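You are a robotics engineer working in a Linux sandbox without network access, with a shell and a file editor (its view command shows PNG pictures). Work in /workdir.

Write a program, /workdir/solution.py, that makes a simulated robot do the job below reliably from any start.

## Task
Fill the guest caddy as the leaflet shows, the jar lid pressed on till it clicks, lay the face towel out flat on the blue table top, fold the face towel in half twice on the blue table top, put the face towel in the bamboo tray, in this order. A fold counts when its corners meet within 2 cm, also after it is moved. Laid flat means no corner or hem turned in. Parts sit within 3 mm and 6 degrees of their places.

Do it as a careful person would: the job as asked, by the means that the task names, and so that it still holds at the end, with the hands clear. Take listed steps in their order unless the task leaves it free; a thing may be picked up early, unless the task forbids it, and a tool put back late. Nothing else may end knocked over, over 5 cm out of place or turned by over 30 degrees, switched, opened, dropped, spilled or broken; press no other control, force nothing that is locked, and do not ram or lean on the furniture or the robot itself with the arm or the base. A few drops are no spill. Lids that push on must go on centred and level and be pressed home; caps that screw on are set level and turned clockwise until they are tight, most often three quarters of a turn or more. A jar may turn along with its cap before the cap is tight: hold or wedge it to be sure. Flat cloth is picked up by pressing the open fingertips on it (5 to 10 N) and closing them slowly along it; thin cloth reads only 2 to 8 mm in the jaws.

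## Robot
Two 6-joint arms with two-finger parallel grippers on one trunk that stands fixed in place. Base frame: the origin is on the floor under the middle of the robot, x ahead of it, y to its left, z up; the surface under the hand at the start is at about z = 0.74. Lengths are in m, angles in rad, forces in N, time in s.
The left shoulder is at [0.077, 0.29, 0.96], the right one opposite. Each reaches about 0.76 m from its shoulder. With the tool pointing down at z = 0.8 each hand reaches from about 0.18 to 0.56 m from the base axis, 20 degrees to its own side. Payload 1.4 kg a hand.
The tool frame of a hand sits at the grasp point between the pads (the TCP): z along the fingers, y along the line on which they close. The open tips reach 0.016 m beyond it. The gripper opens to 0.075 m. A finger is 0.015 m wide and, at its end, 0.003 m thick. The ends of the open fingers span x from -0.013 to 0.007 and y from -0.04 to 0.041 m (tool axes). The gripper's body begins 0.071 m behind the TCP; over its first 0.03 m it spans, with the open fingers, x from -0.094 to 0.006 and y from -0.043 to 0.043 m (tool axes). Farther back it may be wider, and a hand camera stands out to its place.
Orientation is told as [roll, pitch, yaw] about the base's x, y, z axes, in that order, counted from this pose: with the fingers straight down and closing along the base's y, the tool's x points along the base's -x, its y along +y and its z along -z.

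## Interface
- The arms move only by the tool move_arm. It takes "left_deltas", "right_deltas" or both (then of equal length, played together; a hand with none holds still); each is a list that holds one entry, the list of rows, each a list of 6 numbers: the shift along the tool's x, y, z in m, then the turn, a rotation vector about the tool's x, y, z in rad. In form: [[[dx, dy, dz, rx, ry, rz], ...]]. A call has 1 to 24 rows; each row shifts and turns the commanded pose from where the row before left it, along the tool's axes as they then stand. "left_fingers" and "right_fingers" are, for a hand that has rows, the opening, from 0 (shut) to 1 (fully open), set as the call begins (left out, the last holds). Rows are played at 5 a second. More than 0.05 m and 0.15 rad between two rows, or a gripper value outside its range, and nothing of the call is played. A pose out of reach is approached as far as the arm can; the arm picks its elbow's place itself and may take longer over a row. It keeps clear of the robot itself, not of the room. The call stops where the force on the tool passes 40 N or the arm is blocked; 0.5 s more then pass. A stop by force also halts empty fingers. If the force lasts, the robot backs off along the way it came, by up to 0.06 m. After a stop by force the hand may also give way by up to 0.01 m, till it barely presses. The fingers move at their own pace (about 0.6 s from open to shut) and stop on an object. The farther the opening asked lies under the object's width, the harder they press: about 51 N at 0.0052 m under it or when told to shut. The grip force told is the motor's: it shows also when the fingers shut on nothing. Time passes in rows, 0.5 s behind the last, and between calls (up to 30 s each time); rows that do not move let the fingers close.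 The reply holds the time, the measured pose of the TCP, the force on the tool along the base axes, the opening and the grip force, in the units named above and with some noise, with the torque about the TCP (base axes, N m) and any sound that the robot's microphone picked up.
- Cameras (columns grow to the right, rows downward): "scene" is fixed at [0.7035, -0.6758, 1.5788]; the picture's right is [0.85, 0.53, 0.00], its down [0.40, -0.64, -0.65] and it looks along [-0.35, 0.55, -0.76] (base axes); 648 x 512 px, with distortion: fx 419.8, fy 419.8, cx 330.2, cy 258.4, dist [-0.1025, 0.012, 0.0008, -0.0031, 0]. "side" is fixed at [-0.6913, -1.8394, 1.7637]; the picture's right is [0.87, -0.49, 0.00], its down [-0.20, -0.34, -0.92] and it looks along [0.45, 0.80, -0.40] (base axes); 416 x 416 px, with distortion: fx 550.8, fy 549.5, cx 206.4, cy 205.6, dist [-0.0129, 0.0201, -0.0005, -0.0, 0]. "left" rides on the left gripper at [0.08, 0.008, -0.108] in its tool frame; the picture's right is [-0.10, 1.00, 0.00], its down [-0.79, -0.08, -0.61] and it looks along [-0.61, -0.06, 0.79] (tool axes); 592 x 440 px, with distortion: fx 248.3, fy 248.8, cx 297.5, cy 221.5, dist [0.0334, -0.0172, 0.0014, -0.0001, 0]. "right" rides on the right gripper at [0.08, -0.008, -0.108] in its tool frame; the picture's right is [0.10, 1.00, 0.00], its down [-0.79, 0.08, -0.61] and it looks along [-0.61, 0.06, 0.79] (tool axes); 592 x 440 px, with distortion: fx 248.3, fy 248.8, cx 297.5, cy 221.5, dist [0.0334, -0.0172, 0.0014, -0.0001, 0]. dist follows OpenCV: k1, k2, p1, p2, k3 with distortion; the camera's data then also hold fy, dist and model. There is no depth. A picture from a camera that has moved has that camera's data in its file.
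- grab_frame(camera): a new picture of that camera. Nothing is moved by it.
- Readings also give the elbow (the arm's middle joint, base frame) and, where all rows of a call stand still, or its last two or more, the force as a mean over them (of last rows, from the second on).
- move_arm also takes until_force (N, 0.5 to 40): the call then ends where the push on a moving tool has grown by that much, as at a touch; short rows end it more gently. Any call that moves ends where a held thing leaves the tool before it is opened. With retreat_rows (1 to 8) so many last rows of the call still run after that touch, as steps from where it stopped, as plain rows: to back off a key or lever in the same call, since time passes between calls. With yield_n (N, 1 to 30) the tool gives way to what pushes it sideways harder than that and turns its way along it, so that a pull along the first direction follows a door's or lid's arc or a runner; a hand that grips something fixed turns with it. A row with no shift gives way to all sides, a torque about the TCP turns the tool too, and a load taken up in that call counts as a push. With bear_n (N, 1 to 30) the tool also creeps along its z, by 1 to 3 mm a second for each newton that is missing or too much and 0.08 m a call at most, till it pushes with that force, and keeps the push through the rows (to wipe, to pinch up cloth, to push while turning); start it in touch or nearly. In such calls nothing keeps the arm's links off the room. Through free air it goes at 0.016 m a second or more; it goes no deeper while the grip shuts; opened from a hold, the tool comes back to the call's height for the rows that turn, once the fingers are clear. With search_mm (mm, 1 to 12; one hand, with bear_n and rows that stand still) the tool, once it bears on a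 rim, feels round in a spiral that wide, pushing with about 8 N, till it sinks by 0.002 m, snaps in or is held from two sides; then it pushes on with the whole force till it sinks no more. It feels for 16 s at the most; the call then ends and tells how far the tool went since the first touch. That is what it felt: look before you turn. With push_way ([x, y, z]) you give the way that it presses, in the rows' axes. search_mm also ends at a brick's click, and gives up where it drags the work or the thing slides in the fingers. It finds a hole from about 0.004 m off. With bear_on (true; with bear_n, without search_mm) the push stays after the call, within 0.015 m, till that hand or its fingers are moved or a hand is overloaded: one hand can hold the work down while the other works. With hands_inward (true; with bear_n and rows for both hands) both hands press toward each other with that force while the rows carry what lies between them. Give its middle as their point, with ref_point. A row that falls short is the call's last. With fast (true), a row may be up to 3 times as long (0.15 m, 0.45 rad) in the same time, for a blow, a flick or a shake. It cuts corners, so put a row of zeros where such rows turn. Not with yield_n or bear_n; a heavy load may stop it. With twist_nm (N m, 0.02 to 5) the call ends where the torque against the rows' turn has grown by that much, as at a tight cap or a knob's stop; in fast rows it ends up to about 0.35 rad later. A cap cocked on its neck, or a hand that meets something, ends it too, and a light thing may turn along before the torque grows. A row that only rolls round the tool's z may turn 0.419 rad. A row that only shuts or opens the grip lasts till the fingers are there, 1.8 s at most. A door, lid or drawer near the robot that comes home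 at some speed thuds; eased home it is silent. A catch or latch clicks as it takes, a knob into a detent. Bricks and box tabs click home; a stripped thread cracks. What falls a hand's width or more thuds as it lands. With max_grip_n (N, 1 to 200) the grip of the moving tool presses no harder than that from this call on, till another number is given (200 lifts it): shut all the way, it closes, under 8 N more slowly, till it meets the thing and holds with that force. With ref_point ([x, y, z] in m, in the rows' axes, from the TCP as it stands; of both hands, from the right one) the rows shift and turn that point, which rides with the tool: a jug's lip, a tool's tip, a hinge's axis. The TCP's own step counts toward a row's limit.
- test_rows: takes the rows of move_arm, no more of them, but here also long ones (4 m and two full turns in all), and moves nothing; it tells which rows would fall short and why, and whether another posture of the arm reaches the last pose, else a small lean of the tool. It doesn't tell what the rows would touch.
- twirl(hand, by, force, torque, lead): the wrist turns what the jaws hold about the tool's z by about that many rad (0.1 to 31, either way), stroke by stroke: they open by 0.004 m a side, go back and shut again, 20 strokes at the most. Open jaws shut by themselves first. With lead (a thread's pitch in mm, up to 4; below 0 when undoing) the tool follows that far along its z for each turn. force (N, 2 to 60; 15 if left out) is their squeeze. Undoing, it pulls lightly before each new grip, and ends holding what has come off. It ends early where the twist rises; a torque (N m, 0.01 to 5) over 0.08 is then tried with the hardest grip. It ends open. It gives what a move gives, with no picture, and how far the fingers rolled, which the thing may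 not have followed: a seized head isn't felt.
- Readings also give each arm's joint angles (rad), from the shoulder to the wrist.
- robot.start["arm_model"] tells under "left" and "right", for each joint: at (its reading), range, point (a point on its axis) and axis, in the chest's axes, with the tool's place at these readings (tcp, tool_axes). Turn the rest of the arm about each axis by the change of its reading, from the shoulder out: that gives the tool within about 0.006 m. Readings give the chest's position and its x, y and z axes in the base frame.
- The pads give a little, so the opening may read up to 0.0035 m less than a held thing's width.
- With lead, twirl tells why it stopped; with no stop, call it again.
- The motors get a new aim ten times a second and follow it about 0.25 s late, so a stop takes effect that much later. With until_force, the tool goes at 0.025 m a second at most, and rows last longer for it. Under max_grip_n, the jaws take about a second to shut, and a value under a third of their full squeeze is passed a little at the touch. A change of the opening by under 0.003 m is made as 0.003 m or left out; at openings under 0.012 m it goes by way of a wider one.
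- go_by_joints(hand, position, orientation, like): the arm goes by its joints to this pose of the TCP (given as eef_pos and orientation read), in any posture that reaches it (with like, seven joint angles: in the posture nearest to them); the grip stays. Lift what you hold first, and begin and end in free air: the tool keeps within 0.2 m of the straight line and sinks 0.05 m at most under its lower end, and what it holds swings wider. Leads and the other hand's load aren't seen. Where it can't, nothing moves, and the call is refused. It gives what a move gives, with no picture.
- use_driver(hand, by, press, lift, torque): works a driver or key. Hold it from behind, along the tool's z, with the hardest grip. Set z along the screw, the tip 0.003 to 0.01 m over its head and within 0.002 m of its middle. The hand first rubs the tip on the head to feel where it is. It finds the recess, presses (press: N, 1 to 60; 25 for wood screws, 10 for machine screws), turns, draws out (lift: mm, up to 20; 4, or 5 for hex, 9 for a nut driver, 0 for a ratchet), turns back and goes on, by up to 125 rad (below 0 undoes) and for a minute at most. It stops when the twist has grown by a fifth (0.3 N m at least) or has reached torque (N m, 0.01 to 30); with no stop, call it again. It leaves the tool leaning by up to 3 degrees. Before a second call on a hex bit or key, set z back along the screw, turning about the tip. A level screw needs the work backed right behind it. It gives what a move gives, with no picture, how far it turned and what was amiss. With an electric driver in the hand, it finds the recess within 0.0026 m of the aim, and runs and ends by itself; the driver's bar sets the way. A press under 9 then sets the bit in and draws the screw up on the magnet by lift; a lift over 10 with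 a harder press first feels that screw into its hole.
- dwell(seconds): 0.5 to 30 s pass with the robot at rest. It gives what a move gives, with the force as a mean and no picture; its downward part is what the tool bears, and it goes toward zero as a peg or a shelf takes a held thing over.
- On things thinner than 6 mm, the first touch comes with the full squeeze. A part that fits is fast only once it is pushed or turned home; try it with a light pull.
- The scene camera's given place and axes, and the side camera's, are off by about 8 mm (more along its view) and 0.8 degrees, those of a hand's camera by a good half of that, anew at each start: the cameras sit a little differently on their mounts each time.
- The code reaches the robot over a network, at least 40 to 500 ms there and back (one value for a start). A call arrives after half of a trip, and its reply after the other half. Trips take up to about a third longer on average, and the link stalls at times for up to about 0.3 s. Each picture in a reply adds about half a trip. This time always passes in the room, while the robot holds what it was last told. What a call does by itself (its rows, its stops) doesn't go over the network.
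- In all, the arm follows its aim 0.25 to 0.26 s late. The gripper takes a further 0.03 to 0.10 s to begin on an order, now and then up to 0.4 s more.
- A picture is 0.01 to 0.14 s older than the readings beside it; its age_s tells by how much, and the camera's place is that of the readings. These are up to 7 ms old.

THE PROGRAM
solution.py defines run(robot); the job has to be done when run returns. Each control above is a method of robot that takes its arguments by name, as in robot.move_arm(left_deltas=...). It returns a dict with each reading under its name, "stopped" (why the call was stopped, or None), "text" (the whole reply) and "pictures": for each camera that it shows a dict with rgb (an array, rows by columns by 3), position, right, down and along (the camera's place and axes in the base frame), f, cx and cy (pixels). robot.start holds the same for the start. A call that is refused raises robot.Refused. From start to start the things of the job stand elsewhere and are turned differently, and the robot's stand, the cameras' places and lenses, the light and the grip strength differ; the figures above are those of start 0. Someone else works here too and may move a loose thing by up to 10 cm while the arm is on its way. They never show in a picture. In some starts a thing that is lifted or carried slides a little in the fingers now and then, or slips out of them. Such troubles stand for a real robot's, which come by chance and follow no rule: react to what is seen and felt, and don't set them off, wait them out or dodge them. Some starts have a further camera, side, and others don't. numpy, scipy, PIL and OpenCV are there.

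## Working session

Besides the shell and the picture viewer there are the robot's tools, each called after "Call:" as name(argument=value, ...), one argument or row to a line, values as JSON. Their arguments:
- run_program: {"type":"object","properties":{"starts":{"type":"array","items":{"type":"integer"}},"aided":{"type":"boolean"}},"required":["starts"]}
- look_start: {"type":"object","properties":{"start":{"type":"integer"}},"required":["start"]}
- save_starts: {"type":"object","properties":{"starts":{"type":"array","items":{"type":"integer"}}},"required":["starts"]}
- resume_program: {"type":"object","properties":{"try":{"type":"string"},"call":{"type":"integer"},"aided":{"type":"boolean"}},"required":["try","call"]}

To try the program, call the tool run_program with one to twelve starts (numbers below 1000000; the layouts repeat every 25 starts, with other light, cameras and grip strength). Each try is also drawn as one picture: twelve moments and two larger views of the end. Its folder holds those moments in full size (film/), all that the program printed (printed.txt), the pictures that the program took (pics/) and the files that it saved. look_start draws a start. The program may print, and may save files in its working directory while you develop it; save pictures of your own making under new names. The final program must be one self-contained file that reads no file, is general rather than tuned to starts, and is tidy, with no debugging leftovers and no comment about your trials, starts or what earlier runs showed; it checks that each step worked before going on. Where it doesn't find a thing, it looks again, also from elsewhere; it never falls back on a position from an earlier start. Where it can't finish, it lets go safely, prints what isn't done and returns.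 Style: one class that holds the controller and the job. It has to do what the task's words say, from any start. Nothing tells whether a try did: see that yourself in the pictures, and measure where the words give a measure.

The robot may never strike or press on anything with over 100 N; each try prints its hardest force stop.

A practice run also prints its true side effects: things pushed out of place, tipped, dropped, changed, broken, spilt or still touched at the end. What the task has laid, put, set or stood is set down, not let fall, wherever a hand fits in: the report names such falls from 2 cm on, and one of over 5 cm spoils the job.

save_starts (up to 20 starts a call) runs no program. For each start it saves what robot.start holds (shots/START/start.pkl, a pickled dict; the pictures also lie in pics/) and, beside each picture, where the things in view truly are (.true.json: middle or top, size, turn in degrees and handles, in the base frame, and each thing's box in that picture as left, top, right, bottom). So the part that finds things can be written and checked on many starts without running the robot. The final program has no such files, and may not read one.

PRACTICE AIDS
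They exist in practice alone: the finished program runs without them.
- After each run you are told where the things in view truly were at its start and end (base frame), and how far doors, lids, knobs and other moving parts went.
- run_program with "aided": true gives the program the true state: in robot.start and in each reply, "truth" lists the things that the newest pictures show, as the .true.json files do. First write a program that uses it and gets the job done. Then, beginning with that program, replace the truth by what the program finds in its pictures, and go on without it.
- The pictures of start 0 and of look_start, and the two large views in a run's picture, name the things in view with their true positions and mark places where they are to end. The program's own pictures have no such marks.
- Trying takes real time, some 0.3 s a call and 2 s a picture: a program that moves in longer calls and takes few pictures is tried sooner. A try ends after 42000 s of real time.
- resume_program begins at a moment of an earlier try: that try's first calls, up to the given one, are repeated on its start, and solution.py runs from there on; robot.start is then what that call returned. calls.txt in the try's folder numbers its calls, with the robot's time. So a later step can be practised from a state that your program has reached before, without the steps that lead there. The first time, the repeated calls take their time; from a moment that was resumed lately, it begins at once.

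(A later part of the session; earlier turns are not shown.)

View /workdir/view/a.png

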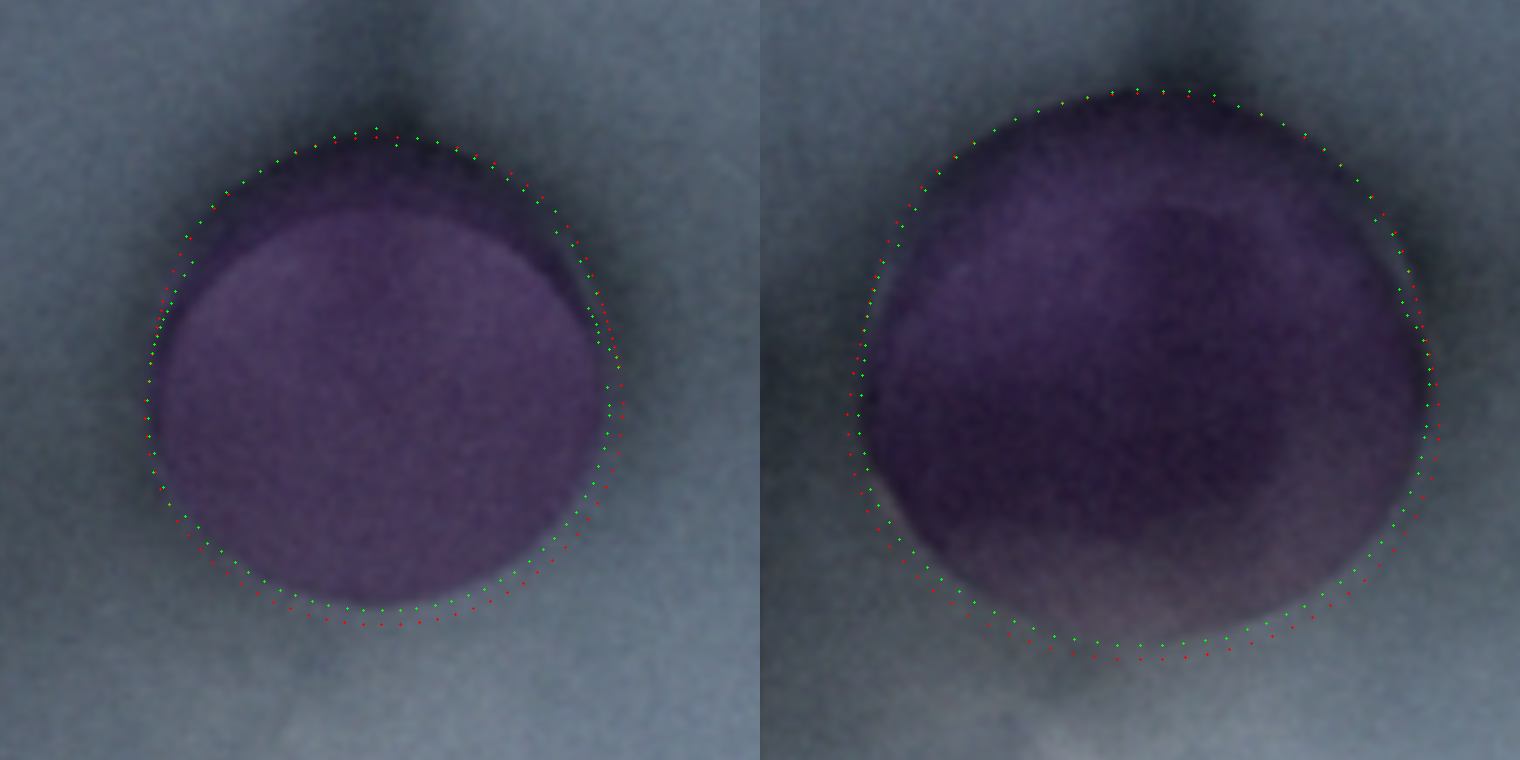

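```bash
cd /workdir/dev; ./lg.sh 051 '.' 230 23 | awk -F'[][ ]' '$2>=95 && $2<=215' | grep -v 'SCENE\|grip' | head -75
```

```text
[95 158] plan_hold lid 0 {'yaw': -0.484,'pitch': 0.0,'put_yaw': -0.007,'put_pitch': 0.0,'value': 0.014}
[97 163] fit_part lid [-2.5,-7.5,0.0] share 0.60 n 53 []
[97 163] see_part lid 0.85 z0.740
[97 163] fit_part lid [0.5,-4.8,0.0] share 0.60 n 53 []
[98 166] settle tries 0 err [-1.3,-0.0,1.6] from [-1.3,-0.0,1.6] 
[99 166] fit_part lid [0.6,-4.3,0.0] share 0.54 n 48 []
[102 176] move carry [[324,92,777],[324,92,840],[425,223,840]]
[103 176] see_held spy error TypeError("can't multiply sequence by non-int of type 'numpy.bool'")
[105 179] see_held spy error TypeError("can't multiply sequence by non-int of type 'numpy.bool'")
[107 182] settle tries 1 err [0.1,0.4,-1.6] from [-2.0,0.2,-1.2] T [-4.0,0.5,16.5] yaw -76 tilt 1
[108 185] go press 3.0 err [-1.1,-0.3,1.5] F [-0.6 -0.2  5.5] T [-5.0,0.5,7.5] yaw -75 tilt 1
[109 187] go press 12.0 err [-0.2,-0.0,-0.7] F [ 0.9  0.3 12.3] T [-5.0,1.5,7.5] yaw -75 tilt 1
[110 189] go press 18.0 err [-0.2,0.1,-0.5] F [-0.1  0.5 18.5] T [-5.0,1.5,7.5] yaw -75 tilt 1
[111 191] go press 24.0 err [-4.0,0.2,-5.6] F [ 2.8 -0.6 22.2] T [-7.0,0.5,-5.5] yaw -74 tilt 19
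[112 192] go press 30.0 err [-2.2,-0.4,-2.5] F [ 0.8  0.5 27.9] T [-7.0,0.5,-5.5] yaw -73 tilt 19
[113 194] goes_home lid False
[116 197] see_held spy error TypeError("can't multiply sequence by non-int of type 'numpy.bool'")
[118 199] see_held spy error TypeError("can't multiply sequence by non-int of type 'numpy.bool'")
[119 202] settle tries 0 err [0.0,-0.9,-0.1] from [0.0,-0.9,-0.1] T [-12.0,2.5,12.5] yaw -74 tilt 20
[120 204] go press 3.0 err [-3.2,1.8,-5.1] F [0.4 0.1 3.3] T [-15.0,3.5,-3.5] yaw -74 tilt 19
[121 206] go press 12.0 err [-0.6,-0.6,-0.9] F [-1.   0.5 10.1] T [-16.0,2.5,-4.5] yaw -74 tilt 19
[122 208] go press 18.0 err [-0.9,-1.2,-1.2] F [-0.5  0.2 16.9] T [-16.0,1.5,-5.5] yaw -74 tilt 19
[123 210] go press 24.0 err [-0.5,-0.0,-0.5] F [-0.8  0.5 22.5] T [-16.0,1.5,-5.5] yaw -74 tilt 20
[124 212] go press 30.0 err [-15.6,-1.4,-24.0] F [ 3.1 -1.2 17.5] T [-30.0,0.5,-38.5] yaw -21 tilt 82
[125 213] goes_home lid False
[128 216] see_held spy error TypeError("can't multiply sequence by non-int of type 'numpy.bool'")
[130 219] see_held spy error TypeError("can't multiply sequence by non-int of type 'numpy.bool'")
[136 229] settle tries 5 err [-0.8,-0.0,3.1] from [-1.6,0.8,3.3] T [-16.0,2.5,1.5] yaw 17 tilt 95
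[137 232] go press 3.0 err [-1.1,0.3,15.0] F [ 1.5 -0.2 15.1] T [-15.0,2.5,1.5] yaw 17 tilt 95
[138 234] go press 12.0 err [-0.7,-0.2,-0.2] F [ 0.9  0.5 15.6] T [-16.0,2.5,1.5] yaw 17 tilt 95
[139 235] go press 18.0 err [-0.5,0.3,-0.5] F [-1.3  1.1 19.4] T [-16.0,2.5,1.5] yaw 17 tilt 95
[140 237] go press 24.0 err [-1.8,-0.1,-0.7] F [ 1.   1.  25.6] T [-16.0,2.5,1.5] yaw 17 tilt 95
[141 239] go press 30.0 err [-3.5,0.4,-4.4] F [-0.3  0.2 27.7] T [-17.0,2.5,1.5] yaw 17 tilt 95
[142 241] goes_home lid False
[145 243] see_held spy error TypeError("can't multiply sequence by non-int of type 'numpy.bool'")
[147 245] see_held spy error TypeError("can't multiply sequence by non-int of type 'numpy.bool'")
[153 255] settle tries 5 err [1.4,0.1,3.5] from [1.1,-0.1,4.4] T [-9.0,1.5,1.5] yaw 20 tilt 96
[154 258] go press 3.0 err [1.8,-0.5,15.7] F [ 0.7  0.  14.7] T [-9.0,1.5,1.5] yaw 20 tilt 96
[155 260] go press 12.0 err [-0.3,0.2,0.0] F [-0.4  0.5 13.9] T [-9.0,1.5,1.5] yaw 20 tilt 96
[156 262] go press 18.0 err [-0.5,-0.9,-0.5] F [-1.1 -0.4 20.4] T [-9.0,1.5,1.5] yaw 20 tilt 96
[157 264] go press 24.0 err [-1.0,0.2,-0.5] F [-1.2  0.4 26. ] T [-9.0,1.5,1.5] yaw 20 tilt 96
[158 266] go press 30.0 err [-3.4,0.5,-4.7] F [-2.2  0.8 29.8] T [-9.0,0.5,1.5] yaw 20 tilt 96
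[159 267] goes_home lid False
[162 269] see_held spy error TypeError("can't multiply sequence by non-int of type 'numpy.bool'")
[164 272] see_held spy error TypeError("can't multiply sequence by non-int of type 'numpy.bool'")
[170 282] settle tries 5 err [1.6,-0.2,4.2] from [1.0,-1.2,4.9] T [-10.0,2.5,1.5] yaw 19 tilt 95
[171 284] go press 3.0 err [2.2,-0.2,16.0] F [-1.3 -0.5 13.7] T [-9.0,2.5,1.5] yaw 19 tilt 96
[172 286] go press 12.0 err [-0.4,-0.4,-0.1] F [-0.3  1.  15.3] T [-9.0,2.5,1.5] yaw 19 tilt 96
[173 288] go press 18.0 err [-0.3,0.2,-0.4] F [-0.5  0.2 20.6] T [-9.0,2.5,1.5] yaw 19 tilt 95
[174 290] go press 24.0 err [-1.2,-0.7,-0.7] F [-1.1  1.  25.5] T [-9.0,2.5,1.5] yaw 18 tilt 95
[175 292] go press 30.0 err [-3.3,0.2,-4.6] F [ 0.7 -0.2 29.2] T [-10.0,2.5,1.5] yaw 18 tilt 95
[176 293] goes_home lid False
[179 295] see_held spy error TypeError("can't multiply sequence by non-int of type 'numpy.bool'")
[181 298] see_held spy error TypeError("can't multiply sequence by non-int of type 'numpy.bool'")
[187 308] settle tries 5 err [0.7,-0.0,3.9] from [0.4,-0.1,4.8] T [-10.0,-0.5,2.5] yaw 17 tilt 95
[188 310] go press 3.0 err [0.6,0.3,16.0] F [ 1.6 -0.1 16. ] T [-10.0,-0.5,2.5] yaw 16 tilt 94
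[189 312] go press 12.0 err [-0.7,0.2,-0.0] F [ 0.3  1.  15.9] T [-11.0,-0.5,2.5] yaw 16 tilt 94
[190 314] go press 18.0 err [-0.9,0.2,-0.3] F [-0.2  1.1 20.4] T [-11.0,-0.5,2.5] yaw 15 tilt 94
[191 316] go press 24.0 err [-2.4,-0.8,-0.6] F [-0.7  0.8 25.9] T [-12.0,0.5,2.5] yaw 14 tilt 94
[192 318] go press 30.0 err [-3.6,0.8,-4.5] F [-1.7  0.4 29.6] T [-13.0,0.5,1.5] yaw 13 tilt 93
[193 319] goes_home lid False
[194 320] TROUBLE in insert the lid does not go into its seat
[198 328] move carry [[310,100,843],[310,100,843],[266,47,778]]
[199 328] see_held spy error TypeError("can't multiply sequence by non-int of type 'numpy.bool'")
[200 331] go press 4.0 err [-1.0,1.3,10.9] F [-0.9  0.6 15. ] T [-158.0,-173.5,-60.5] yaw -14 tilt 93
[203 336] set_down lid [7.0,-10.2,4.0]
[203 336] plan_hold lid 0 {'yaw': -0.471,'pitch': 0.0,'put_yaw': -0.008,'put_pitch': 0.0,'value': 0.014}
[205 339] fit_part lid [7.0,-10.2,4.0] share 0.29 n 26 []
[205 339] see_part lid 0.70 z0.740
[205 339] fit_part lid [9.1,-8.9,4.0] share 0.29 n 26 []
[207 343] settle tries 1 err [-0.6,0.9,-1.5] from [-1.2,2.1,-1.2] 
[208 343] fit_part lid [9.1,-8.9,4.0] share 0.35 n 31 []
[208 343] TROUBLE in pick the lid is not between the fingers
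[210 347] plan_hold lid 0 {'yaw': -0.464,'pitch': 0.0,'put_yaw': -0.008,'put_pitch': 0.0,'value': 0.014}
[212 350] fit_part lid [9.1,-8.9,4.0] share 0.31 n 28 []
```

```bash
cd /workdir/dev; for r in 050 051; do for d in ../runs/${r}_start*; do echo "== ${d##*/}"; awk '/plan_hold lid/{f=1} /goes_home lid/{if(f){exit}} f&&/settle.* T |go press|TEXT/' $d/log.txt | tail -6 | sed 's/, /,/g; s/ yaw [-0-9]*//; s/from [^T]*//' | cut -c1-110 | grep -v TEXT; done; done 2>/dev/null | head -110; cat mk_held.py t_held.py
```

```text
== 050_start10
[44 89] go press 4.0 err [-1.2,0.3,1.0] F [-1.3 -0.2  7.6] true rel seat [-204.0,94.5,-8.0] tilt 0
[57 114] go press 4.0 err [-0.5,0.8,-0.2] F [-0.1 -0.3  6.2] true rel seat [-145.0,3.5,-8.0] tilt 0
[70 139] go press 4.0 err [-0.4,0.0,-0.3] F [1.4 0.2 6.2] true rel seat [-204.0,94.5,-8.0] tilt 0
[83 164] go press 4.0 err [-0.8,0.2,-0.1] F [-0.1  0.5  7.3] true rel seat [-144.0,4.5,-8.0] tilt 0
[96 189] go press 4.0 err [-2.8,0.0,-2.0] F [-0.7  1.   4.4] true rel seat [-205.0,93.5,-8.0] tilt 0
[109 213] go press 4.0 err [-0.6,0.2,-1.1] F [0.1 0.1 5.4] true rel seat [-144.0,5.5,-8.0] tilt 0
== 050_start18
[115 185] go press 4.0 err [0.4,0.6,-4.3] F [-2.   0.5  3.9] true rel seat [-1.0,1.5,0.5] tilt 0
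[116 186] go press 12.0 err [-0.0,0.5,-1.0] F [-0.9  0.4 12.5] true rel seat [-2.0,1.5,0.5] tilt 0
[117 188] go press 18.0 err [0.2,0.3,-1.5] F [ 0.9  0.1 17.5] true rel seat [-1.0,0.5,-0.5] tilt 0
== 050_start19
== 050_start2
[91 127] go press 4.0 err [1.4,-0.9,-4.3] F [0.3 0.7 3.1] true rel seat [-1.0,0.5,0.5] tilt 0
[92 129] go press 12.0 err [-0.6,1.4,-1.8] F [ 2.8 -0.5 12.7] true rel seat [-1.0,0.5,0.5] tilt 0
[93 131] go press 18.0 err [-0.0,0.2,-1.8] F [ 3.9  0.5 19.6] true rel seat [0.0,0.5,-0.5] tilt 0
== 050_start20
[127 195] go press 4.0 err [-0.1,0.4,-3.8] F [0.  0.8 3.9] true rel seat [-1.0,0.5,0.5] tilt 0
[128 197] go press 12.0 err [-0.2,-0.1,-0.9] F [ 2.5  1.2 12.2] true rel seat [-2.0,0.5,0.5] tilt 1
[129 198] go press 18.0 err [0.4,0.5,-1.6] F [ 4.3  1.  16.9] true rel seat [-1.0,0.5,-0.5] tilt 1
== 050_start22
[93 128] go press 4.0 err [0.7,0.4,-4.4] F [ 5.5 -0.3  5.6] true rel seat [-1.0,0.5,0.5] tilt 1
[94 130] go press 12.0 err [-0.5,0.4,-4.1] F [ 0.2 -0.2 12.4] true rel seat [-1.0,1.5,-0.5] tilt 1
== 050_start24
== 050_start3
== 050_start37
[138 182] go press 4.0 err [-0.0,-0.8,-4.5] F [-1.6 -0.7  4.2] true rel seat [-2.0,-0.5,0.5] tilt 1
[139 183] go press 12.0 err [-0.3,0.1,-2.3] F [ 2.6  0.3 12.4] true rel seat [-2.0,-0.5,-0.5] tilt 1
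== 050_start42
== 050_start48
[214 263] go press 4.0 err [-0.1,-0.2,-4.2] F [-1.5 -0.5  3.9] true rel seat [-1.0,0.5,0.5] tilt 1
[215 264] go press 12.0 err [-0.5,-0.3,-1.0] F [ 1.  -0.1 11.5] true rel seat [-2.0,0.5,0.5] tilt 1
[216 266] go press 18.0 err [0.4,0.7,-1.3] F [ 3.7 -1.1 16.8] true rel seat [-1.0,0.5,-0.5] tilt 1
== 050_start5
== 051_start10
[76 133] settle tries 1 err [-0.6,-0.4,0.5] T [-4.0,-0.5,18.5] tilt 1
[77 135] go press 3.0 err [1.0,-0.3,-4.9] F [ 1.1 -0.4  1.7] T [-2.0,0.5,0.5] tilt 1
[78 137] go press 12.0 err [-0.0,0.6,-3.1] F [ 0.8 -0.4 10.1] T [-2.0,0.5,-0.5] tilt 2
[79 138] go press 18.0 err [0.5,1.1,-2.5] F [-0.3 -0.2 18.8] T [-1.0,0.5,-0.5] tilt 0
== 051_start12
[121 172] settle tries 0 err [0.4,0.0,0.7] T [-3.0,-0.5,18.5] tilt 0
[122 174] go press 3.0 err [1.5,0.1,-2.0] F [-4.5 -1.9  3.2] T [-1.0,-0.5,5.5] tilt 1
[123 176] go press 12.0 err [-0.4,0.1,-6.1] F [ 4.6  1.1 13.2] T [-2.0,-0.5,-0.5] tilt 1
[124 178] go press 18.0 err [0.3,-1.2,-1.9] F [ 2.3  1.3 17.8] T [-1.0,-0.5,-0.5] tilt 1
== 051_start13
[118 258] go press 4.0 err [-0.7,0.9,-0.8] F [-1.4  1.9  6. ] T [-209.0,-112.5,-8.0] tilt 0
[143 339] go press 4.0 err [-4.2,0.0,-6.1] F [ 0.1 -0.5  3.5] T [-154.0,-3.5,-54.5] tilt 0
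[157 376] go press 4.0 err [-4.8,2.4,-5.8] F [-1.9  1.1  4.1] T [-156.0,-119.5,-54.5] tilt 1
[173 415] go press 4.0 err [-5.0,0.5,-5.5] F [-2.7  0.4  2.4] T [-154.0,-2.5,-54.5] tilt 0
[194 474] go press 4.0 err [-1.5,2.6,-6.1] F [0.  1.  2.5] T [-153.0,-119.5,-54.5] tilt 0
[208 511] go press 4.0 err [-5.2,0.7,-5.8] F [-1.4 -0.2  1.9] T [-155.0,-2.5,-54.5] tilt 1
== 051_start14
[94 137] go press 3.0 err [1.2,0.0,0.1] F [ 0.1 -0.4  3.3] T [-3.0,1.5,6.5] tilt 1
[95 139] go press 12.0 err [-1.2,-0.8,-5.6] F [ 3.9 -0.1 12.5] T [-4.0,0.5,-1.5] tilt 11
[96 140] go press 18.0 err [0.2,1.2,-2.3] F [ 1.8 -1.4 18.1] T [-3.0,0.5,-2.5] tilt 12
[97 142] go press 24.0 err [-1.2,0.2,-3.3] F [-1.4 -0.1 25.2] T [-3.0,0.5,-2.5] tilt 11
[98 144] go press 30.0 err [1.7,0.2,-8.7] F [ 2.7 -0.5 28.7] T [0.0,0.5,-0.5] tilt 0
== 051_start16
[75 130] settle tries 0 err [0.4,-0.6,-0.7] T [-4.0,0.5,16.5] tilt 1
[76 133] go press 3.0 err [-0.3,-0.6,0.8] F [-1.7 -0.8  4.2] T [-4.0,0.5,6.5] tilt 1
[77 134] go press 12.0 err [1.1,-0.1,-6.9] F [3.7 1.2 9.4] T [-2.0,0.5,-1.5] tilt 5
[78 136] go press 18.0 err [0.5,0.4,-2.7] F [ 4.   1.4 17.5] T [-1.0,1.5,-0.5] tilt 1
== 051_start18
== 051_start19
[119 190] settle tries 0 err [0.2,0.6,-0.7] T [-4.0,1.5,13.5] tilt 0
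[120 192] go press 3.0 err [3.0,-0.5,-2.5] F [-0.8  0.8  3.8] T [-1.0,0.5,0.5] tilt 1
[121 194] go press 12.0 err [-0.5,0.0,-3.6] F [ 0.1  1.5 12.6] T [-1.0,1.5,-0.5] tilt 0
== 051_start23
[107 182] settle tries 1 err [0.1,0.4,-1.6] T [-4.0,0.5,16.5] tilt 1
[108 185] go press 3.0 err [-1.1,-0.3,1.5] F [-0.6 -0.2  5.5] T [-5.0,0.5,7.5] tilt 1
[109 187] go press 12.0 err [-0.2,-0.0,-0.7] F [ 0.9  0.3 12.3] T [-5.0,1.5,7.5] tilt 1
[110 189] go press 18.0 err [-0.2,0.1,-0.5] F [-0.1  0.5 18.5] T [-5.0,1.5,7.5] tilt 1
[111 191] go press 24.0 err [-4.0,0.2,-5.6] F [ 2.8 -0.6 22.2] T [-7.0,0.5,-5.5] tilt 19
[112 192] go press 30.0 err [-2.2,-0.4,-2.5] F [ 0.8  0.5 27.9] T [-7.0,0.5,-5.5] tilt 19
== 051_start24
[105 186] settle tries 0 err [0.1,-0.0,0.8] T [-5.0,0.5,16.5] tilt 1
[106 188] go press 3.0 err [3.4,-1.0,2.8] F [-3.9 -0.1  4. ] T [-1.0,-0.5,6.5] tilt 1
[107 190] go press 12.0 err [-0.8,0.4,-8.8] F [ 0.1 -0.4 10.9] T [0.0,0.5,-0.5] tilt 0
== 051_start3
== 051_start42
[147 204] settle tries 0 err [-0.3,0.0,1.7] T [-1.0,-0.5,18.5] tilt 1
[148 206] go press 3.0 err [-1.6,-0.4,-4.2] F [-1.  -0.9  1.6] T [-2.0,0.5,1.5] tilt 0
[149 208] go press 12.0 err [-0.0,1.0,-2.9] F [ 0.9 -0.5  9.1] T [-1.0,-0.5,0.5] tilt 0
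[150 209] go press 18.0 err [0.3,0.8,-2.2] F [ 0.4 -0.4 15. ] T [-1.0,-0.5,-0.5] tilt 1
== 051_start5
[151 250] settle tries 4 err [-0.3,-0.7,0.6] T [-7.0,2.5,16.5] tilt 1
[152 252] go press 3.0 err [0.7,-0.4,1.2] F [-3.4  0.7  4.7] T [-5.0,2.5,7.5] tilt 0
[153 254] go press 12.0 err [-1.0,-1.8,-5.7] F [ 3.6  0.4 12.4] T [-6.0,0.5,-1.5] tilt 13
[154 256] go press 18.0 err [-0.7,-0.2,-3.4] F [ 3.1  0.  21.8] T [-5.0,0.5,-1.5] tilt 13
[155 258] go press 24.0 err [-1.6,1.8,-3.0] F [-3.  -0.1 25.7] T [-5.0,0.5,-1.5] tilt 13
[156 260] go press 30.0 err [-0.7,-2.9,-6.9] F [-1.   0.2 29.3] T [-4.0,0.5,-1.5] tilt 11
from lib import *
import re
out=[]
for r in sorted(glob.glob('/workdir/runs/049_start*')+glob.glob('/workdir/runs/05*_start*')):
    r=os.path.basename(r); L=open(f'/workdir/runs/{r}/log.txt').read()
    ks=re.findall(r'\[(\d+) \d+\] (see_held|grip) (\w+)?',L); first=[]; fresh=False
    for k,w,n in ks:
        if w=='grip': fresh=2
        elif fresh: first.append((int(k),n,fresh==2)); fresh-=1
    if not first: continue
    D=run_log(r); S=states(r)
    for k,n,f in first[:14]:
        kk=max(x for x in S if x<=k); J=job_at(D,S,kk)
        if D['calls'][kk-1][0]!='grab_frame' or n not in J.held: continue
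        v=J.look('left'); T={NAMES.get(t['name']):t for t in J.robot.r['truth'] if 'centre' in t}
        if n not in T or 'caddy' not in T or 'caddy' not in v.landmarks: continue
        c=true_pose(T['caddy']); cad=J.things['caddy']
        centre=cad.p+cad.axes@((np.array(T[n]['centre'])-c[0])@c[1])
        h=J.held[n]
        if f: h0=h
        v.rgb=v.rgb.astype(np.uint8); v.masks={}
        for a in ('red','blue','light'): setattr(v,a,getattr(v,a).astype(np.float16))
        out.append(Record(r=r[:3]+'_'+r[9:],k=k,n=n,first=f,v=v,held=h0,hidden=J.covered(v,*SEATS),centre=centre,tilt=T[n]['tilt']))
    del D
pickle.dump(out,open('/tmp/held.pkl','wb')); print(len(out))
from lib import *
H=pickle.load(open('/tmp/held.pkl','rb'))
for h in H:
    for a in ('rgb','red','blue','light'): setattr(h.v,a,getattr(h.v,a).astype(np.float32))
def fit(h,sp):
    v=h.v; turn=np.kron(np.eye(2),v.tool); v.masks={}
    f=fit_closely(v,h.n,v.tcp+v.tool@h.held.p,v.tool@h.held.axes,turn@np.diag(sp)**2@turn.T,h.hidden,(0,.004,-.004))
    fw=unit(at(-v.tool[:,0]+v.tool[:,2],0)); B=np.array([fw,np.cross(UP,fw),UP])
    return f,B@(f.p+f.axes[:,2]*SHAPES[h.n].size[2]/2-h.centre)*1000,(f.twist[:3]@v.tool)*1000
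if __name__=='__main__':
  for n in SEATS:
    hs=[h for h in H if h.n==n and h.first and h.tilt<=1]
    for ty in (.06,.01):
        R=[fit(h,[.01+abs(h.held.plan.grip.aside),ty,.02,.003,.0007,.002]) for h in hs]
        E=np.array([r[1] for r in R]); T=np.array([r[2][1] for r in R])
        print(n,len(hs),ty,'err',E.mean(0).round(1),E.std(0).round(1),'tilt',T.mean().round(),T.std().round(),'count',np.mean([r[0].count for r in R]).round(),'minshare %.2f'%min(r[0].share for r in R))
```

```bash
cd /workdir/dev; cat > mk_tab.py <<'E'
from lib import *
import re
out=[]
for r in sorted(glob.glob('/workdir/runs/05[01]_start*')):
    r=os.path.basename(r); L=open(f'/workdir/runs/{r}/log.txt').read()
    seen={}
    ks=[(int(k),n) for k,n in re.findall(r'\[(\d+) \d+\] fit_part (\w+)',L)]; ks=list(dict.fromkeys(ks))
    D=run_log(r); S=states(r)
    for k,n in ks:
        if seen.get(n,0)>=(2 if n in('lid','soap') else 1) or k not in S: continue
        J=job_at(D,S,k)
        if n not in J.things or J.things[n].p[2]>TABLE or lies(J.things[n]): continue
        seen[n]=seen.get(n,0)+1
        v=J.look('left'); J.fit_part(v,n,.2); th=J.things[n]; hid=J.covered(v,n)
        v.rgb=v.rgb.astype(np.uint8); v.masks={}
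        for a in ('red','blue','light'): setattr(v,a,getattr(v,a).astype(np.float16))
        pickle.dump(Record(r=r[:3]+'_'+r[9:],k=k,n=n,v=v,th=th,hidden=hid),open(f'/tmp/tab/{n}_{r}_{k}.pkl','wb'))
    del D
E
mkdir -p /tmp/tab; (python mk_tab.py; ls /tmp/tab | wc -l) & 
sed -i 's#^for r in sorted.*#for r in sorted(glob.glob("/workdir/runs/05[01]_start*")):#; s#out.append(Record(r=r\[:3\]+._.+r\[9:\],k=k,n=n,first=f,v=v,held=h0,hidden=J.covered(v,\*SEATS),centre=centre,tilt=T\[n\]\[.tilt.\]))#pickle.dump(Record(r=r[:3]+"_"+r[9:],k=k,n=n,first=f,v=v,held=h0,hidden=J.covered(v,*SEATS),centre=centre,tilt=T[n]["tilt"]),open(f"/tmp/held/{n}_{r}_{k}.pkl","wb"))#; /^pickle.dump(out/d; s/first\[:14\]/first[:18]/' mk_held.py; mkdir -p /tmp/held; python mk_held.py; ls /tmp/held | cut -d_ -f1 | uniq -c; wait
```

```text
     12 bottle
     22 dish
     16 jar
     12 lid
     12 mug
     30 soap
159
```

```bash
cd /workdir/dev; sed -i "s/{'\*' \* (norm(v.tcp + v.tool @ J.held\[n\].p - f.p) < 1e-6)}/{'*' * int(norm(v.tcp + v.tool @ J.held[n].p - f.p) < 1e-6)}/" spy.py; grep -c "int(norm(v.tcp" spy.py
python - <<'E'
s=open('mk_held.py').read()
s=s.replace("        if D['calls'][kk-1][0]!='grab_frame' or n not in J.held: continue","        n=next(iter(J.held),None)\n        if D['calls'][kk-1][0]!='grab_frame' or n not in J.held: continue")
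open('mk_held.py','w').write(s)
E
python mk_held.py & 
cat > t_shape.py <<'E'
from lib import *
def loads(d,n):
    H=[pickle.load(open(f,'rb')) for f in sorted(glob.glob(f'/tmp/{d}/{n}_*'))]
    for h in H:
        for a in ('rgb','red','blue','light'): setattr(h.v,a,getattr(h.v,a).astype(np.float32))
    return H
def lid(rb,rt,h,ch=0):
    b=[circle(rb,0),circle(rt,h-ch)]+([circle(rt-ch,h)] if ch else [])
    SHAPES['lid'].bodies=[np.vstack(b)]
if __name__=='__main__':
  H=loads('tab','lid')[::2]; print(len(H))
  for a in [(.0235,.0235,.015),(.023,.023,.015),(.0225,.0225,.015),(.022,.022,.015),(.0225,.0225,.014),(.0225,.0225,.0145,.001),(.023,.023,.0145,.002),(.023,.023,.0145,.001),(.023,.022,.0145),(.022,.022,.014),(.0225,.0225,.013)]:
    lid(*a); F=[fit_closely(h.v,'lid',h.th.p,h.th.axes,np.diag([0.004,0.004,1e-4,0.004,0.004,0.0007])**2,h.hidden) for h in H]
    print(a,'share %.2f min %.2f dz %.1f'%(np.mean([f.share for f in F]),min(f.share for f in F),1000*np.mean([f.twist[5] for f in F])))
E
python t_shape.py; wait; ls /tmp/held | cut -d_ -f1 | uniq -c
```

```text
1
18
(0.0235, 0.0235, 0.015) share 0.49 min 0.36 dz -0.6
(0.023, 0.023, 0.015) share 0.62 min 0.41 dz -0.8
(0.0225, 0.0225, 0.015) share 0.80 min 0.64 dz -0.5
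(0.022, 0.022, 0.015) share 0.81 min 0.65 dz 0.1
(0.0225, 0.0225, 0.014) share 0.83 min 0.71 dz 0.1
(0.0225, 0.0225, 0.0145, 0.001) share 0.84 min 0.75 dz 0.4
(0.023, 0.023, 0.0145, 0.002) share 0.84 min 0.71 dz 0.0
(0.023, 0.023, 0.0145, 0.001) share 0.81 min 0.51 dz -0.5
(0.023, 0.022, 0.0145) share 0.80 min 0.64 dz -0.3
(0.022, 0.022, 0.014) share 0.74 min 0.57 dz 0.5
(0.0225, 0.0225, 0.013) share 0.78 min 0.69 dz 0.5
     40 bottle
     46 dish
     36 jar
     40 lid
     25 mug
     64 soap
```

```bash
cd /workdir/dev; cat > t_held.py <<'E'
from t_shape import *
def fit(h,sp=None):
    v=h.v; turn=np.kron(np.eye(2),v.tool); v.masks={}
    sp=sp or [.01+abs(h.held.plan.grip.aside),.015,.02,.003,.0007,.002]
    f=fit_closely(v,h.n,v.tcp+v.tool@h.held.p,v.tool@h.held.axes,turn@np.diag(sp)**2@turn.T,h.hidden,(0,.004,-.004))
    fw=unit(at(-v.tool[:,0]+v.tool[:,2],0)); B=np.array([fw,np.cross(UP,fw),UP])
    return f,B@(f.p+f.axes[:,2]*SHAPES[h.n].size[2]/2-h.centre)*1000,(f.twist[:3]@v.tool)*1000
def report(tag,hs,sp=None):
    R=[fit(h,sp) for h in hs]; E=np.array([r[1] for r in R]); T=np.array([r[2][1] for r in R])
    print(tag,len(hs),'err',np.median(E,0).round(1),E.std(0).round(1),'tilt',T.mean().round(),T.std().round(),'count',np.mean([r[0].count for r in R]).round(),'share %.2f min %.2f'%(np.mean([r[0].share for r in R]),min(r[0].share for r in R)),flush=True); return E
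if __name__=='__main__':
  if sys.argv[1]=='lid':
    hs=[h for h in loads('held','lid') if h.first and h.tilt<=1]
    for a in [(.0235,.0235,.015),(.023,.023,.015),(.0225,.0225,.015),(.0225,.0225,.0145,.001),(.023,.023,.0145,.002),(.023,.023,.0145,.001),(.0227,.0227,.0145,.0015)]:
        lid(*a); E=report(a,hs,[.01,.015,.02,.003,.0007,.005]); print('   ',E[:,0].round(1))
  else:
    for n in sys.argv[1:]:
        E=report(n,[h for h in loads('held',n) if h.first and h.tilt<=1]); print('   ',E[:,0].round(1))
E
python t_held.py lid & python t_held.py dish soap jar bottle mug > /tmp/o2; wait; cat /tmp/o2
```

```text
(0.0235, 0.0235, 0.015) 18 err [ 4.4 -0.7 -5.9] [1.3 0.4 1. ] tilt 0.0 3.0 count 57.0 share 0.92 min 0.82
    [3.6 3.9 5.9 4.6 3.9 4.4 3.8 3.8 4.3 4.4 5.4 3.5 4.9 4.4 5.4 0.5 6.6 5.2]
(0.023, 0.023, 0.015) 18 err [ 2.9 -0.5 -4. ] [0.7 0.4 1. ] tilt -0.0 2.0 count 55.0 share 0.91 min 0.77
    [2.7 2.2 3.7 3.2 2.4 2.9 2.5 2.9 2.9 2.9 4.  2.2 2.6 2.9 2.7 0.5 3.8 3.2]
(0.0225, 0.0225, 0.015) 18 err [ 1.  -0.4 -1.8] [0.4 0.4 0.9] tilt 0.0 2.0 count 55.0 share 0.91 min 0.73
    [1.3 0.6 1.7 1.8 1.  1.3 0.8 1.  1.  1.5 1.6 0.6 0.2 1.  0.9 0.5 1.8 1.1]
(0.0225, 0.0225, 0.0145, 0.001) 18 err [-0.2 -0.3  0.6] [0.5 0.4 0.7] tilt -6.0 4.0 count 54.0 share 0.93 min 0.83
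    [-0.6  0.2 -0.  -0.1 -0.2  0.1 -0.2 -0.   0.4 -0.2  0.5 -0.6 -1.1 -0.2 -0.7  0.6  1.1 -0.3]
(0.023, 0.023, 0.0145, 0.002) 18 err [ 0.7 -0.4  0.2] [0.4 0.3 0.5] tilt -8.0 4.0 count 53.0 share 0.91 min 0.85
    [ 0.1  0.9  0.6  1.2  0.7  0.7  0.8  0.9  1.2  1.2  0.7 -0.1 -0.   0.6  0.5  0.5  1.4  0.6]
(0.023, 0.023, 0.0145, 0.001) 18 err [ 1.5 -0.4 -1.3] [0.5 0.3 0.6] tilt -5.0 4.0 count 55.0 share 0.93 min 0.82
    [0.8 1.4 2.  2.  1.3 1.5 1.2 1.5 1.8 1.9 2.  0.6 1.1 1.1 1.6 0.5 2.6 1.8]
(0.0227, 0.0227, 0.0145, 0.0015) 18 err [ 0.2 -0.4  0.5] [0.4 0.4 0.6] tilt -7.0 4.0 count 54.0 share 0.93 min 0.83
    [-0.4  0.5  0.1  0.7  0.2  0.2 -0.   0.3  0.1  0.7  0.6 -0.6 -0.7  0.  -0.3  0.5  0.8 -0.1]
dish 23 err [ 0.6 -0.3 -0.7] [0.3 0.3 0.5] tilt 7.0 11.0 count 96.0 share 0.90 min 0.72
    [ 1.  -0.   0.5  1.1  1.   0.7  1.   0.   0.6  0.9  0.5  0.1  0.3  0.4  0.9  1.2  0.7  0.4  0.4  0.3  0.6  0.7  0.6]
soap 30 err [ 2.  -0.6 -2. ] [1.3 0.4 0.8] tilt 6.0 9.0 count 62.0 share 0.84 min 0.63
    [-0.4  0.8  3.3  3.9  1.7  0.2  2.2  1.2  2.2  1.6  3.7  2.8  3.2  3.7  2.1 -0.6  1.9  2.   1.5 -0.5  1.5  3.8  1.6  1.9  4.2  2.1  1.   1.2  2.2  3.1]
jar 18 err [ 0.  -0.3 -1.2] [0.5 0.4 0.9] tilt -5.0 5.0 count 69.0 share 0.92 min 0.73
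    [ 0.4  0.4  0.1  0.5 -0.   0.4 -0.5 -1.   0.6 -0.4 -0.6  0.3  0.1 -1.  -0.6  0.1 -0.3 -1. ]
bottle 27 err [ 0.9 -0.4 -0.4] [1.3 0.5 1.2] tilt -4.0 4.0 count 59.0 share 0.82 min 0.68
    [ 0.2  0.4  1.5  1.  -0.7 -0.   0.6 -0.6  1.2  5.6 -0.3  3.7  2.9  1.9  0.4  1.6  0.5  1.7  1.1  0.6  0.7  1.5  0.9  2.1  0.9  1.6  0.3]
mug 14 err [ 0.7 -0.4 -0.8] [0.6 0.6 0.8] tilt 9.0 5.0 count 106.0 share 0.88 min 0.76
    [ 0.7  0.3  0.8  0.6  1.   0.5  1.  -0.   2.1  0.4  0.8  2.2  0.6  1.7]
```

```bash
cd /workdir/dev; cat > t_sh2.py <<'E'
from t_held import *
def tab(n,H):
    F=[fit_closely(h.v,n,h.th.p,h.th.axes,np.diag([0.004,0.004,.1 if SHAPES[n].period else 1e-4,0.004,0.004,0.0007])**2,h.hidden) for h in H]
    return 'tab %.2f min %.2f dz %.1f'%(np.mean([f.share for f in F]),min(f.share for f in F),1000*np.mean([f.twist[5] for f in F]))
def setb(n,bodies): SHAPES[n].bodies=[np.vstack(b) for b in bodies]
V=dict(
 soap=[((a,b,c,d,h),[[ring(a-e,b-e,max(c-e,.001),z,16) for e,z in ((d,0),(0,d*1.33),(0,h-d*1.33),(d,h))]]) for a,b,c,d,h in [(.0282,.0187,.005,.003,.022),(.028,.0185,.005,.003,.022),(.0278,.0182,.005,.003,.022),(.028,.0185,.007,.003,.022),(.028,.0185,.007,.004,.022),(.028,.0185,.009,.004,.022),(.028,.018,.006,.003,.022),(.0275,.018,.005,.003,.022)]],
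 bottle=[((a,b,c,d),[[circle(a,0),circle(a,c)],[circle(b,.07),circle(b,d)]]) for a,b,c,d in [(.0158,.01,.066,.089),(.0157,.0098,.066,.089),(.0156,.01,.066,.089),(.0158,.0096,.066,.089),(.0158,.01,.066,.088),(.0158,.01,.064,.089)]],
 dish=[((a,b,c),[[ring(a,b,.003,z,16) for z in (.001,c)]]) for a,b,c in [(.036,.026,.0255),(.0358,.0258,.0255),(.036,.026,.025)]],
 mug=[((a,b,c),[[circle(a,0),circle(b,c)]]) for a,b,c in [(.024,.027,.085),(.0238,.0268,.085),(.024,.027,.0845)]],
 jar=[((a,b,c),[[circle(a,.001),circle(a,.043)],[circle(b,.043),circle(b,c)]]) for a,b,c in [(.0218,.0195,.054),(.0218,.0195,.053),(.0218,.0193,.054)]])
for n in sys.argv[1:]:
    hs=[h for h in loads('held',n) if h.first and h.tilt<=1][:20]; H=loads('tab',n); H=H[::len(H)//14+1]
    for tag,b in V[n]:
        setb(n,b); report(f'{n} {tag} {tab(n,H)}',hs,[.01,.015,.02,.003,.0007,.004] if n!='dish' else None)
E
python t_sh2.py soap jar > /tmp/o1 & python t_sh2.py bottle dish mug > /tmp/o2; wait; cat /tmp/o1 /tmp/o2
```

```text
soap (0.0282, 0.0187, 0.005, 0.003, 0.022) tab 0.77 min 0.38 dz -0.9 20 err [ 2.  -0.5 -2.1] [1.4 0.4 0.9] tilt 4.0 7.0 count 62.0 share 0.86 min 0.73
soap (0.028, 0.0185, 0.005, 0.003, 0.022) tab 0.80 min 0.37 dz -0.4 20 err [ 1.3 -0.5 -1.2] [1.1 0.4 0.8] tilt 6.0 8.0 count 61.0 share 0.85 min 0.72
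soap (0.0278, 0.0182, 0.005, 0.003, 0.022) tab 0.85 min 0.37 dz 0.2 20 err [ 0.2 -0.4 -0.1] [0.7 0.4 1. ] tilt 9.0 7.0 count 60.0 share 0.84 min 0.71
soap (0.028, 0.0185, 0.007, 0.003, 0.022) tab 0.84 min 0.37 dz -0.0 20 err [ 0.5 -0.4 -0.4] [0.7 0.4 0.6] tilt 6.0 7.0 count 59.0 share 0.83 min 0.66
soap (0.028, 0.0185, 0.007, 0.004, 0.022) tab 0.83 min 0.35 dz 0.7 20 err [-0.5 -0.3  1.2] [0.6 0.4 0.9] tilt -2.0 8.0 count 58.0 share 0.83 min 0.69
soap (0.028, 0.0185, 0.009, 0.004, 0.022) tab 0.73 min 0.34 dz 0.8 20 err [-1.3 -0.3  1.8] [0.6 0.5 0.9] tilt -0.0 8.0 count 49.0 share 0.73 min 0.63
soap (0.028, 0.018, 0.006, 0.003, 0.022) tab 0.82 min 0.36 dz 0.3 20 err [-0.1 -0.4  0.3] [1.1 0.4 1.4] tilt 11.0 9.0 count 56.0 share 0.79 min 0.66
soap (0.0275, 0.018, 0.005, 0.003, 0.022) tab 0.83 min 0.37 dz 0.7 20 err [-0.5 -0.3  0.9] [0.6 0.4 1.2] tilt 9.0 7.0 count 60.0 share 0.84 min 0.67
jar (0.0218, 0.0195, 0.054) tab 0.65 min 0.07 dz -0.3 18 err [-0.1 -0.3 -1.1] [0.6 0.4 0.9] tilt -5.0 4.0 count 69.0 share 0.92 min 0.73
jar (0.0218, 0.0195, 0.053) tab 0.67 min 0.08 dz 0.1 18 err [-0.5 -0.2  0.2] [0.7 0.4 0.7] tilt -3.0 4.0 count 68.0 share 0.92 min 0.70
jar (0.0218, 0.0193, 0.054) tab 0.67 min 0.07 dz -0.1 18 err [-0.1 -0.2 -0.8] [0.5 0.4 0.7] tilt -5.0 4.0 count 69.0 share 0.93 min 0.73
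bottle (0.0158, 0.01, 0.066, 0.089) tab 0.78 min 0.72 dz 0.2 20 err [ 1.  -0.4 -0.4] [1.5 0.6 1.4] tilt -5.0 4.0 count 60.0 share 0.83 min 0.70
bottle (0.0157, 0.0098, 0.066, 0.089) tab 0.75 min 0.68 dz 0.4 20 err [ 0.6 -0.3  0.1] [1.5 0.6 1.4] tilt -6.0 5.0 count 60.0 share 0.82 min 0.68
bottle (0.0156, 0.01, 0.066, 0.089) tab 0.74 min 0.67 dz 0.4 20 err [ 0.4 -0.3  0.1] [1.5 0.6 1.4] tilt -7.0 5.0 count 60.0 share 0.83 min 0.66
bottle (0.0158, 0.0096, 0.066, 0.089) tab 0.77 min 0.71 dz 0.4 20 err [ 1.  -0.3  0. ] [1.5 0.6 1.4] tilt -3.0 3.0 count 59.0 share 0.80 min 0.70
bottle (0.0158, 0.01, 0.066, 0.088) tab 0.78 min 0.67 dz 0.4 20 err [ 0.5 -0.3  0.7] [1.3 0.6 1.3] tilt -1.0 4.0 count 58.0 share 0.81 min 0.69
bottle (0.0158, 0.01, 0.064, 0.089) tab 0.76 min 0.71 dz 0.2 20 err [ 0.9 -0.4 -0.3] [1.5 0.6 1.4] tilt -5.0 4.0 count 61.0 share 0.81 min 0.64
dish (0.036, 0.026, 0.0255) tab 0.86 min 0.61 dz -0.0 20 err [ 0.6 -0.3 -0.3] [0.4 0.3 0.4] tilt 6.0 11.0 count 97.0 share 0.90 min 0.72
dish (0.0358, 0.0258, 0.0255) tab 0.85 min 0.60 dz 0.7 20 err [ 0.  -0.2  0.5] [0.4 0.3 0.4] tilt 8.0 12.0 count 96.0 share 0.90 min 0.72
dish (0.036, 0.026, 0.025) tab 0.86 min 0.62 dz 0.3 20 err [ 0.5 -0.3  0.2] [0.4 0.3 0.5] tilt 3.0 11.0 count 95.0 share 0.89 min 0.73
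mug (0.024, 0.027, 0.085) tab 0.67 min 0.02 dz 0.2 14 err [ 0.7 -0.4 -0.7] [0.6 0.6 0.8] tilt 8.0 5.0 count 107.0 share 0.88 min 0.75
mug (0.0238, 0.0268, 0.085) tab 0.68 min 0.02 dz 0.3 14 err [ 0.2 -0.3 -0. ] [0.6 0.7 0.9] tilt 6.0 5.0 count 106.0 share 0.88 min 0.76
mug (0.024, 0.027, 0.0845) tab 0.68 min 0.02 dz 0.1 14 err [ 0.6 -0.4 -0.2] [0.6 0.6 0.8] tilt 11.0 5.0 count 106.0 share 0.88 min 0.75
```

```bash
cd /workdir/dev; python - <<'E'
from ed import edit
edit('src/20_shapes.py',
('[[ring(0.036, 0.026, 0.003, z, 16) for z in (0.001, 0.0255)]]','[[ring(0.0359, 0.0259, 0.003, z, 16) for z in (0.001, 0.0253)]]'),
('ring(0.0282 - d, 0.0187 - d, 0.005 - d, z, 16)','ring(0.0279 - d, 0.0184 - d, 0.0065 - d, z, 16)'),
('[circle(0.0195, 0.043), circle(0.0195, 0.054)]','[circle(0.0194, 0.043), circle(0.0194, 0.0535)]'),
('[[circle(0.0235, 0.0), circle(0.0235, 0.015)]], (0.023, 0.023, 0.015)),','[[circle(0.0227, 0.0), circle(0.0227, 0.013), circle(0.0212, 0.0145)]],\n                 (0.023, 0.023, 0.015)),'),
('[[circle(0.0158, 0.0), circle(0.0158, 0.066)]','[[circle(0.0157, 0.0), circle(0.0157, 0.066)]'),
('circle(0.01, 0.089)]]','circle(0.01, 0.0885)]]'),
('[[circle(0.024, 0.0), circle(0.027, 0.085)]]','[[circle(0.0239, 0.0), circle(0.0268, 0.085)]]'))
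E
cat > t_low.py <<'E'
from t_shape import *
ims=[]
for n in SEATS:
    for h in loads('tab',n):
        f=fit_closely(h.v,n,h.th.p,h.th.axes,np.diag([0.004,0.004,.1 if SHAPES[n].period else 1e-4,0.004,0.004,0.0007])**2,h.hidden)
        if f.share<.62:
            print(n,h.r,h.k,round(f.share,2),np.round(overlap(h.v,n,colour_mask(h.v,SHAPES[n].colours),h.hidden,f.p,f.axes),2))
            o=big(h.v,2); dots(o,project(h.v,outline(h.v,n,f.p,f.axes)[0]),2); ims.append(cv2.putText(cv2.resize(o[60:660,292:892],None,fx=.6,fy=.6),f'{h.r}:{h.k}',(5,20),0,.6,(0,0,255),2))
while len(ims)%4: ims.append(ims[0]*0)
cv2.imwrite('/workdir/view/a.png',np.vstack([np.hstack(ims[i:i+4]) for i in range(0,len(ims),4)]))
E
python t_low.py
```

```text
dish 050_48 16 0.61 [0.65 1.  ]
soap 050_5 40 0.37 [0.39 1.  ]
jar 050_20 56 0.0 [-0.  1.]
jar 050_22 58 0.08 [-0.09  1.  ]
jar 050_3 36 0.01 [-0.  1.]
lid 050_48 203 0.58 [0.88 1.  ]
lid 051_18 104 0.59 [0.84 1.  ]
bottle 050_22 101 0.6 [0.78 1.  ]
bottle 051_14 104 0.61 [0.74 1.  ]
bottle 051_3 122 0.53 [0.7 1. ]
mug 051_24 133 0.02 [0.01 1.  ]
```

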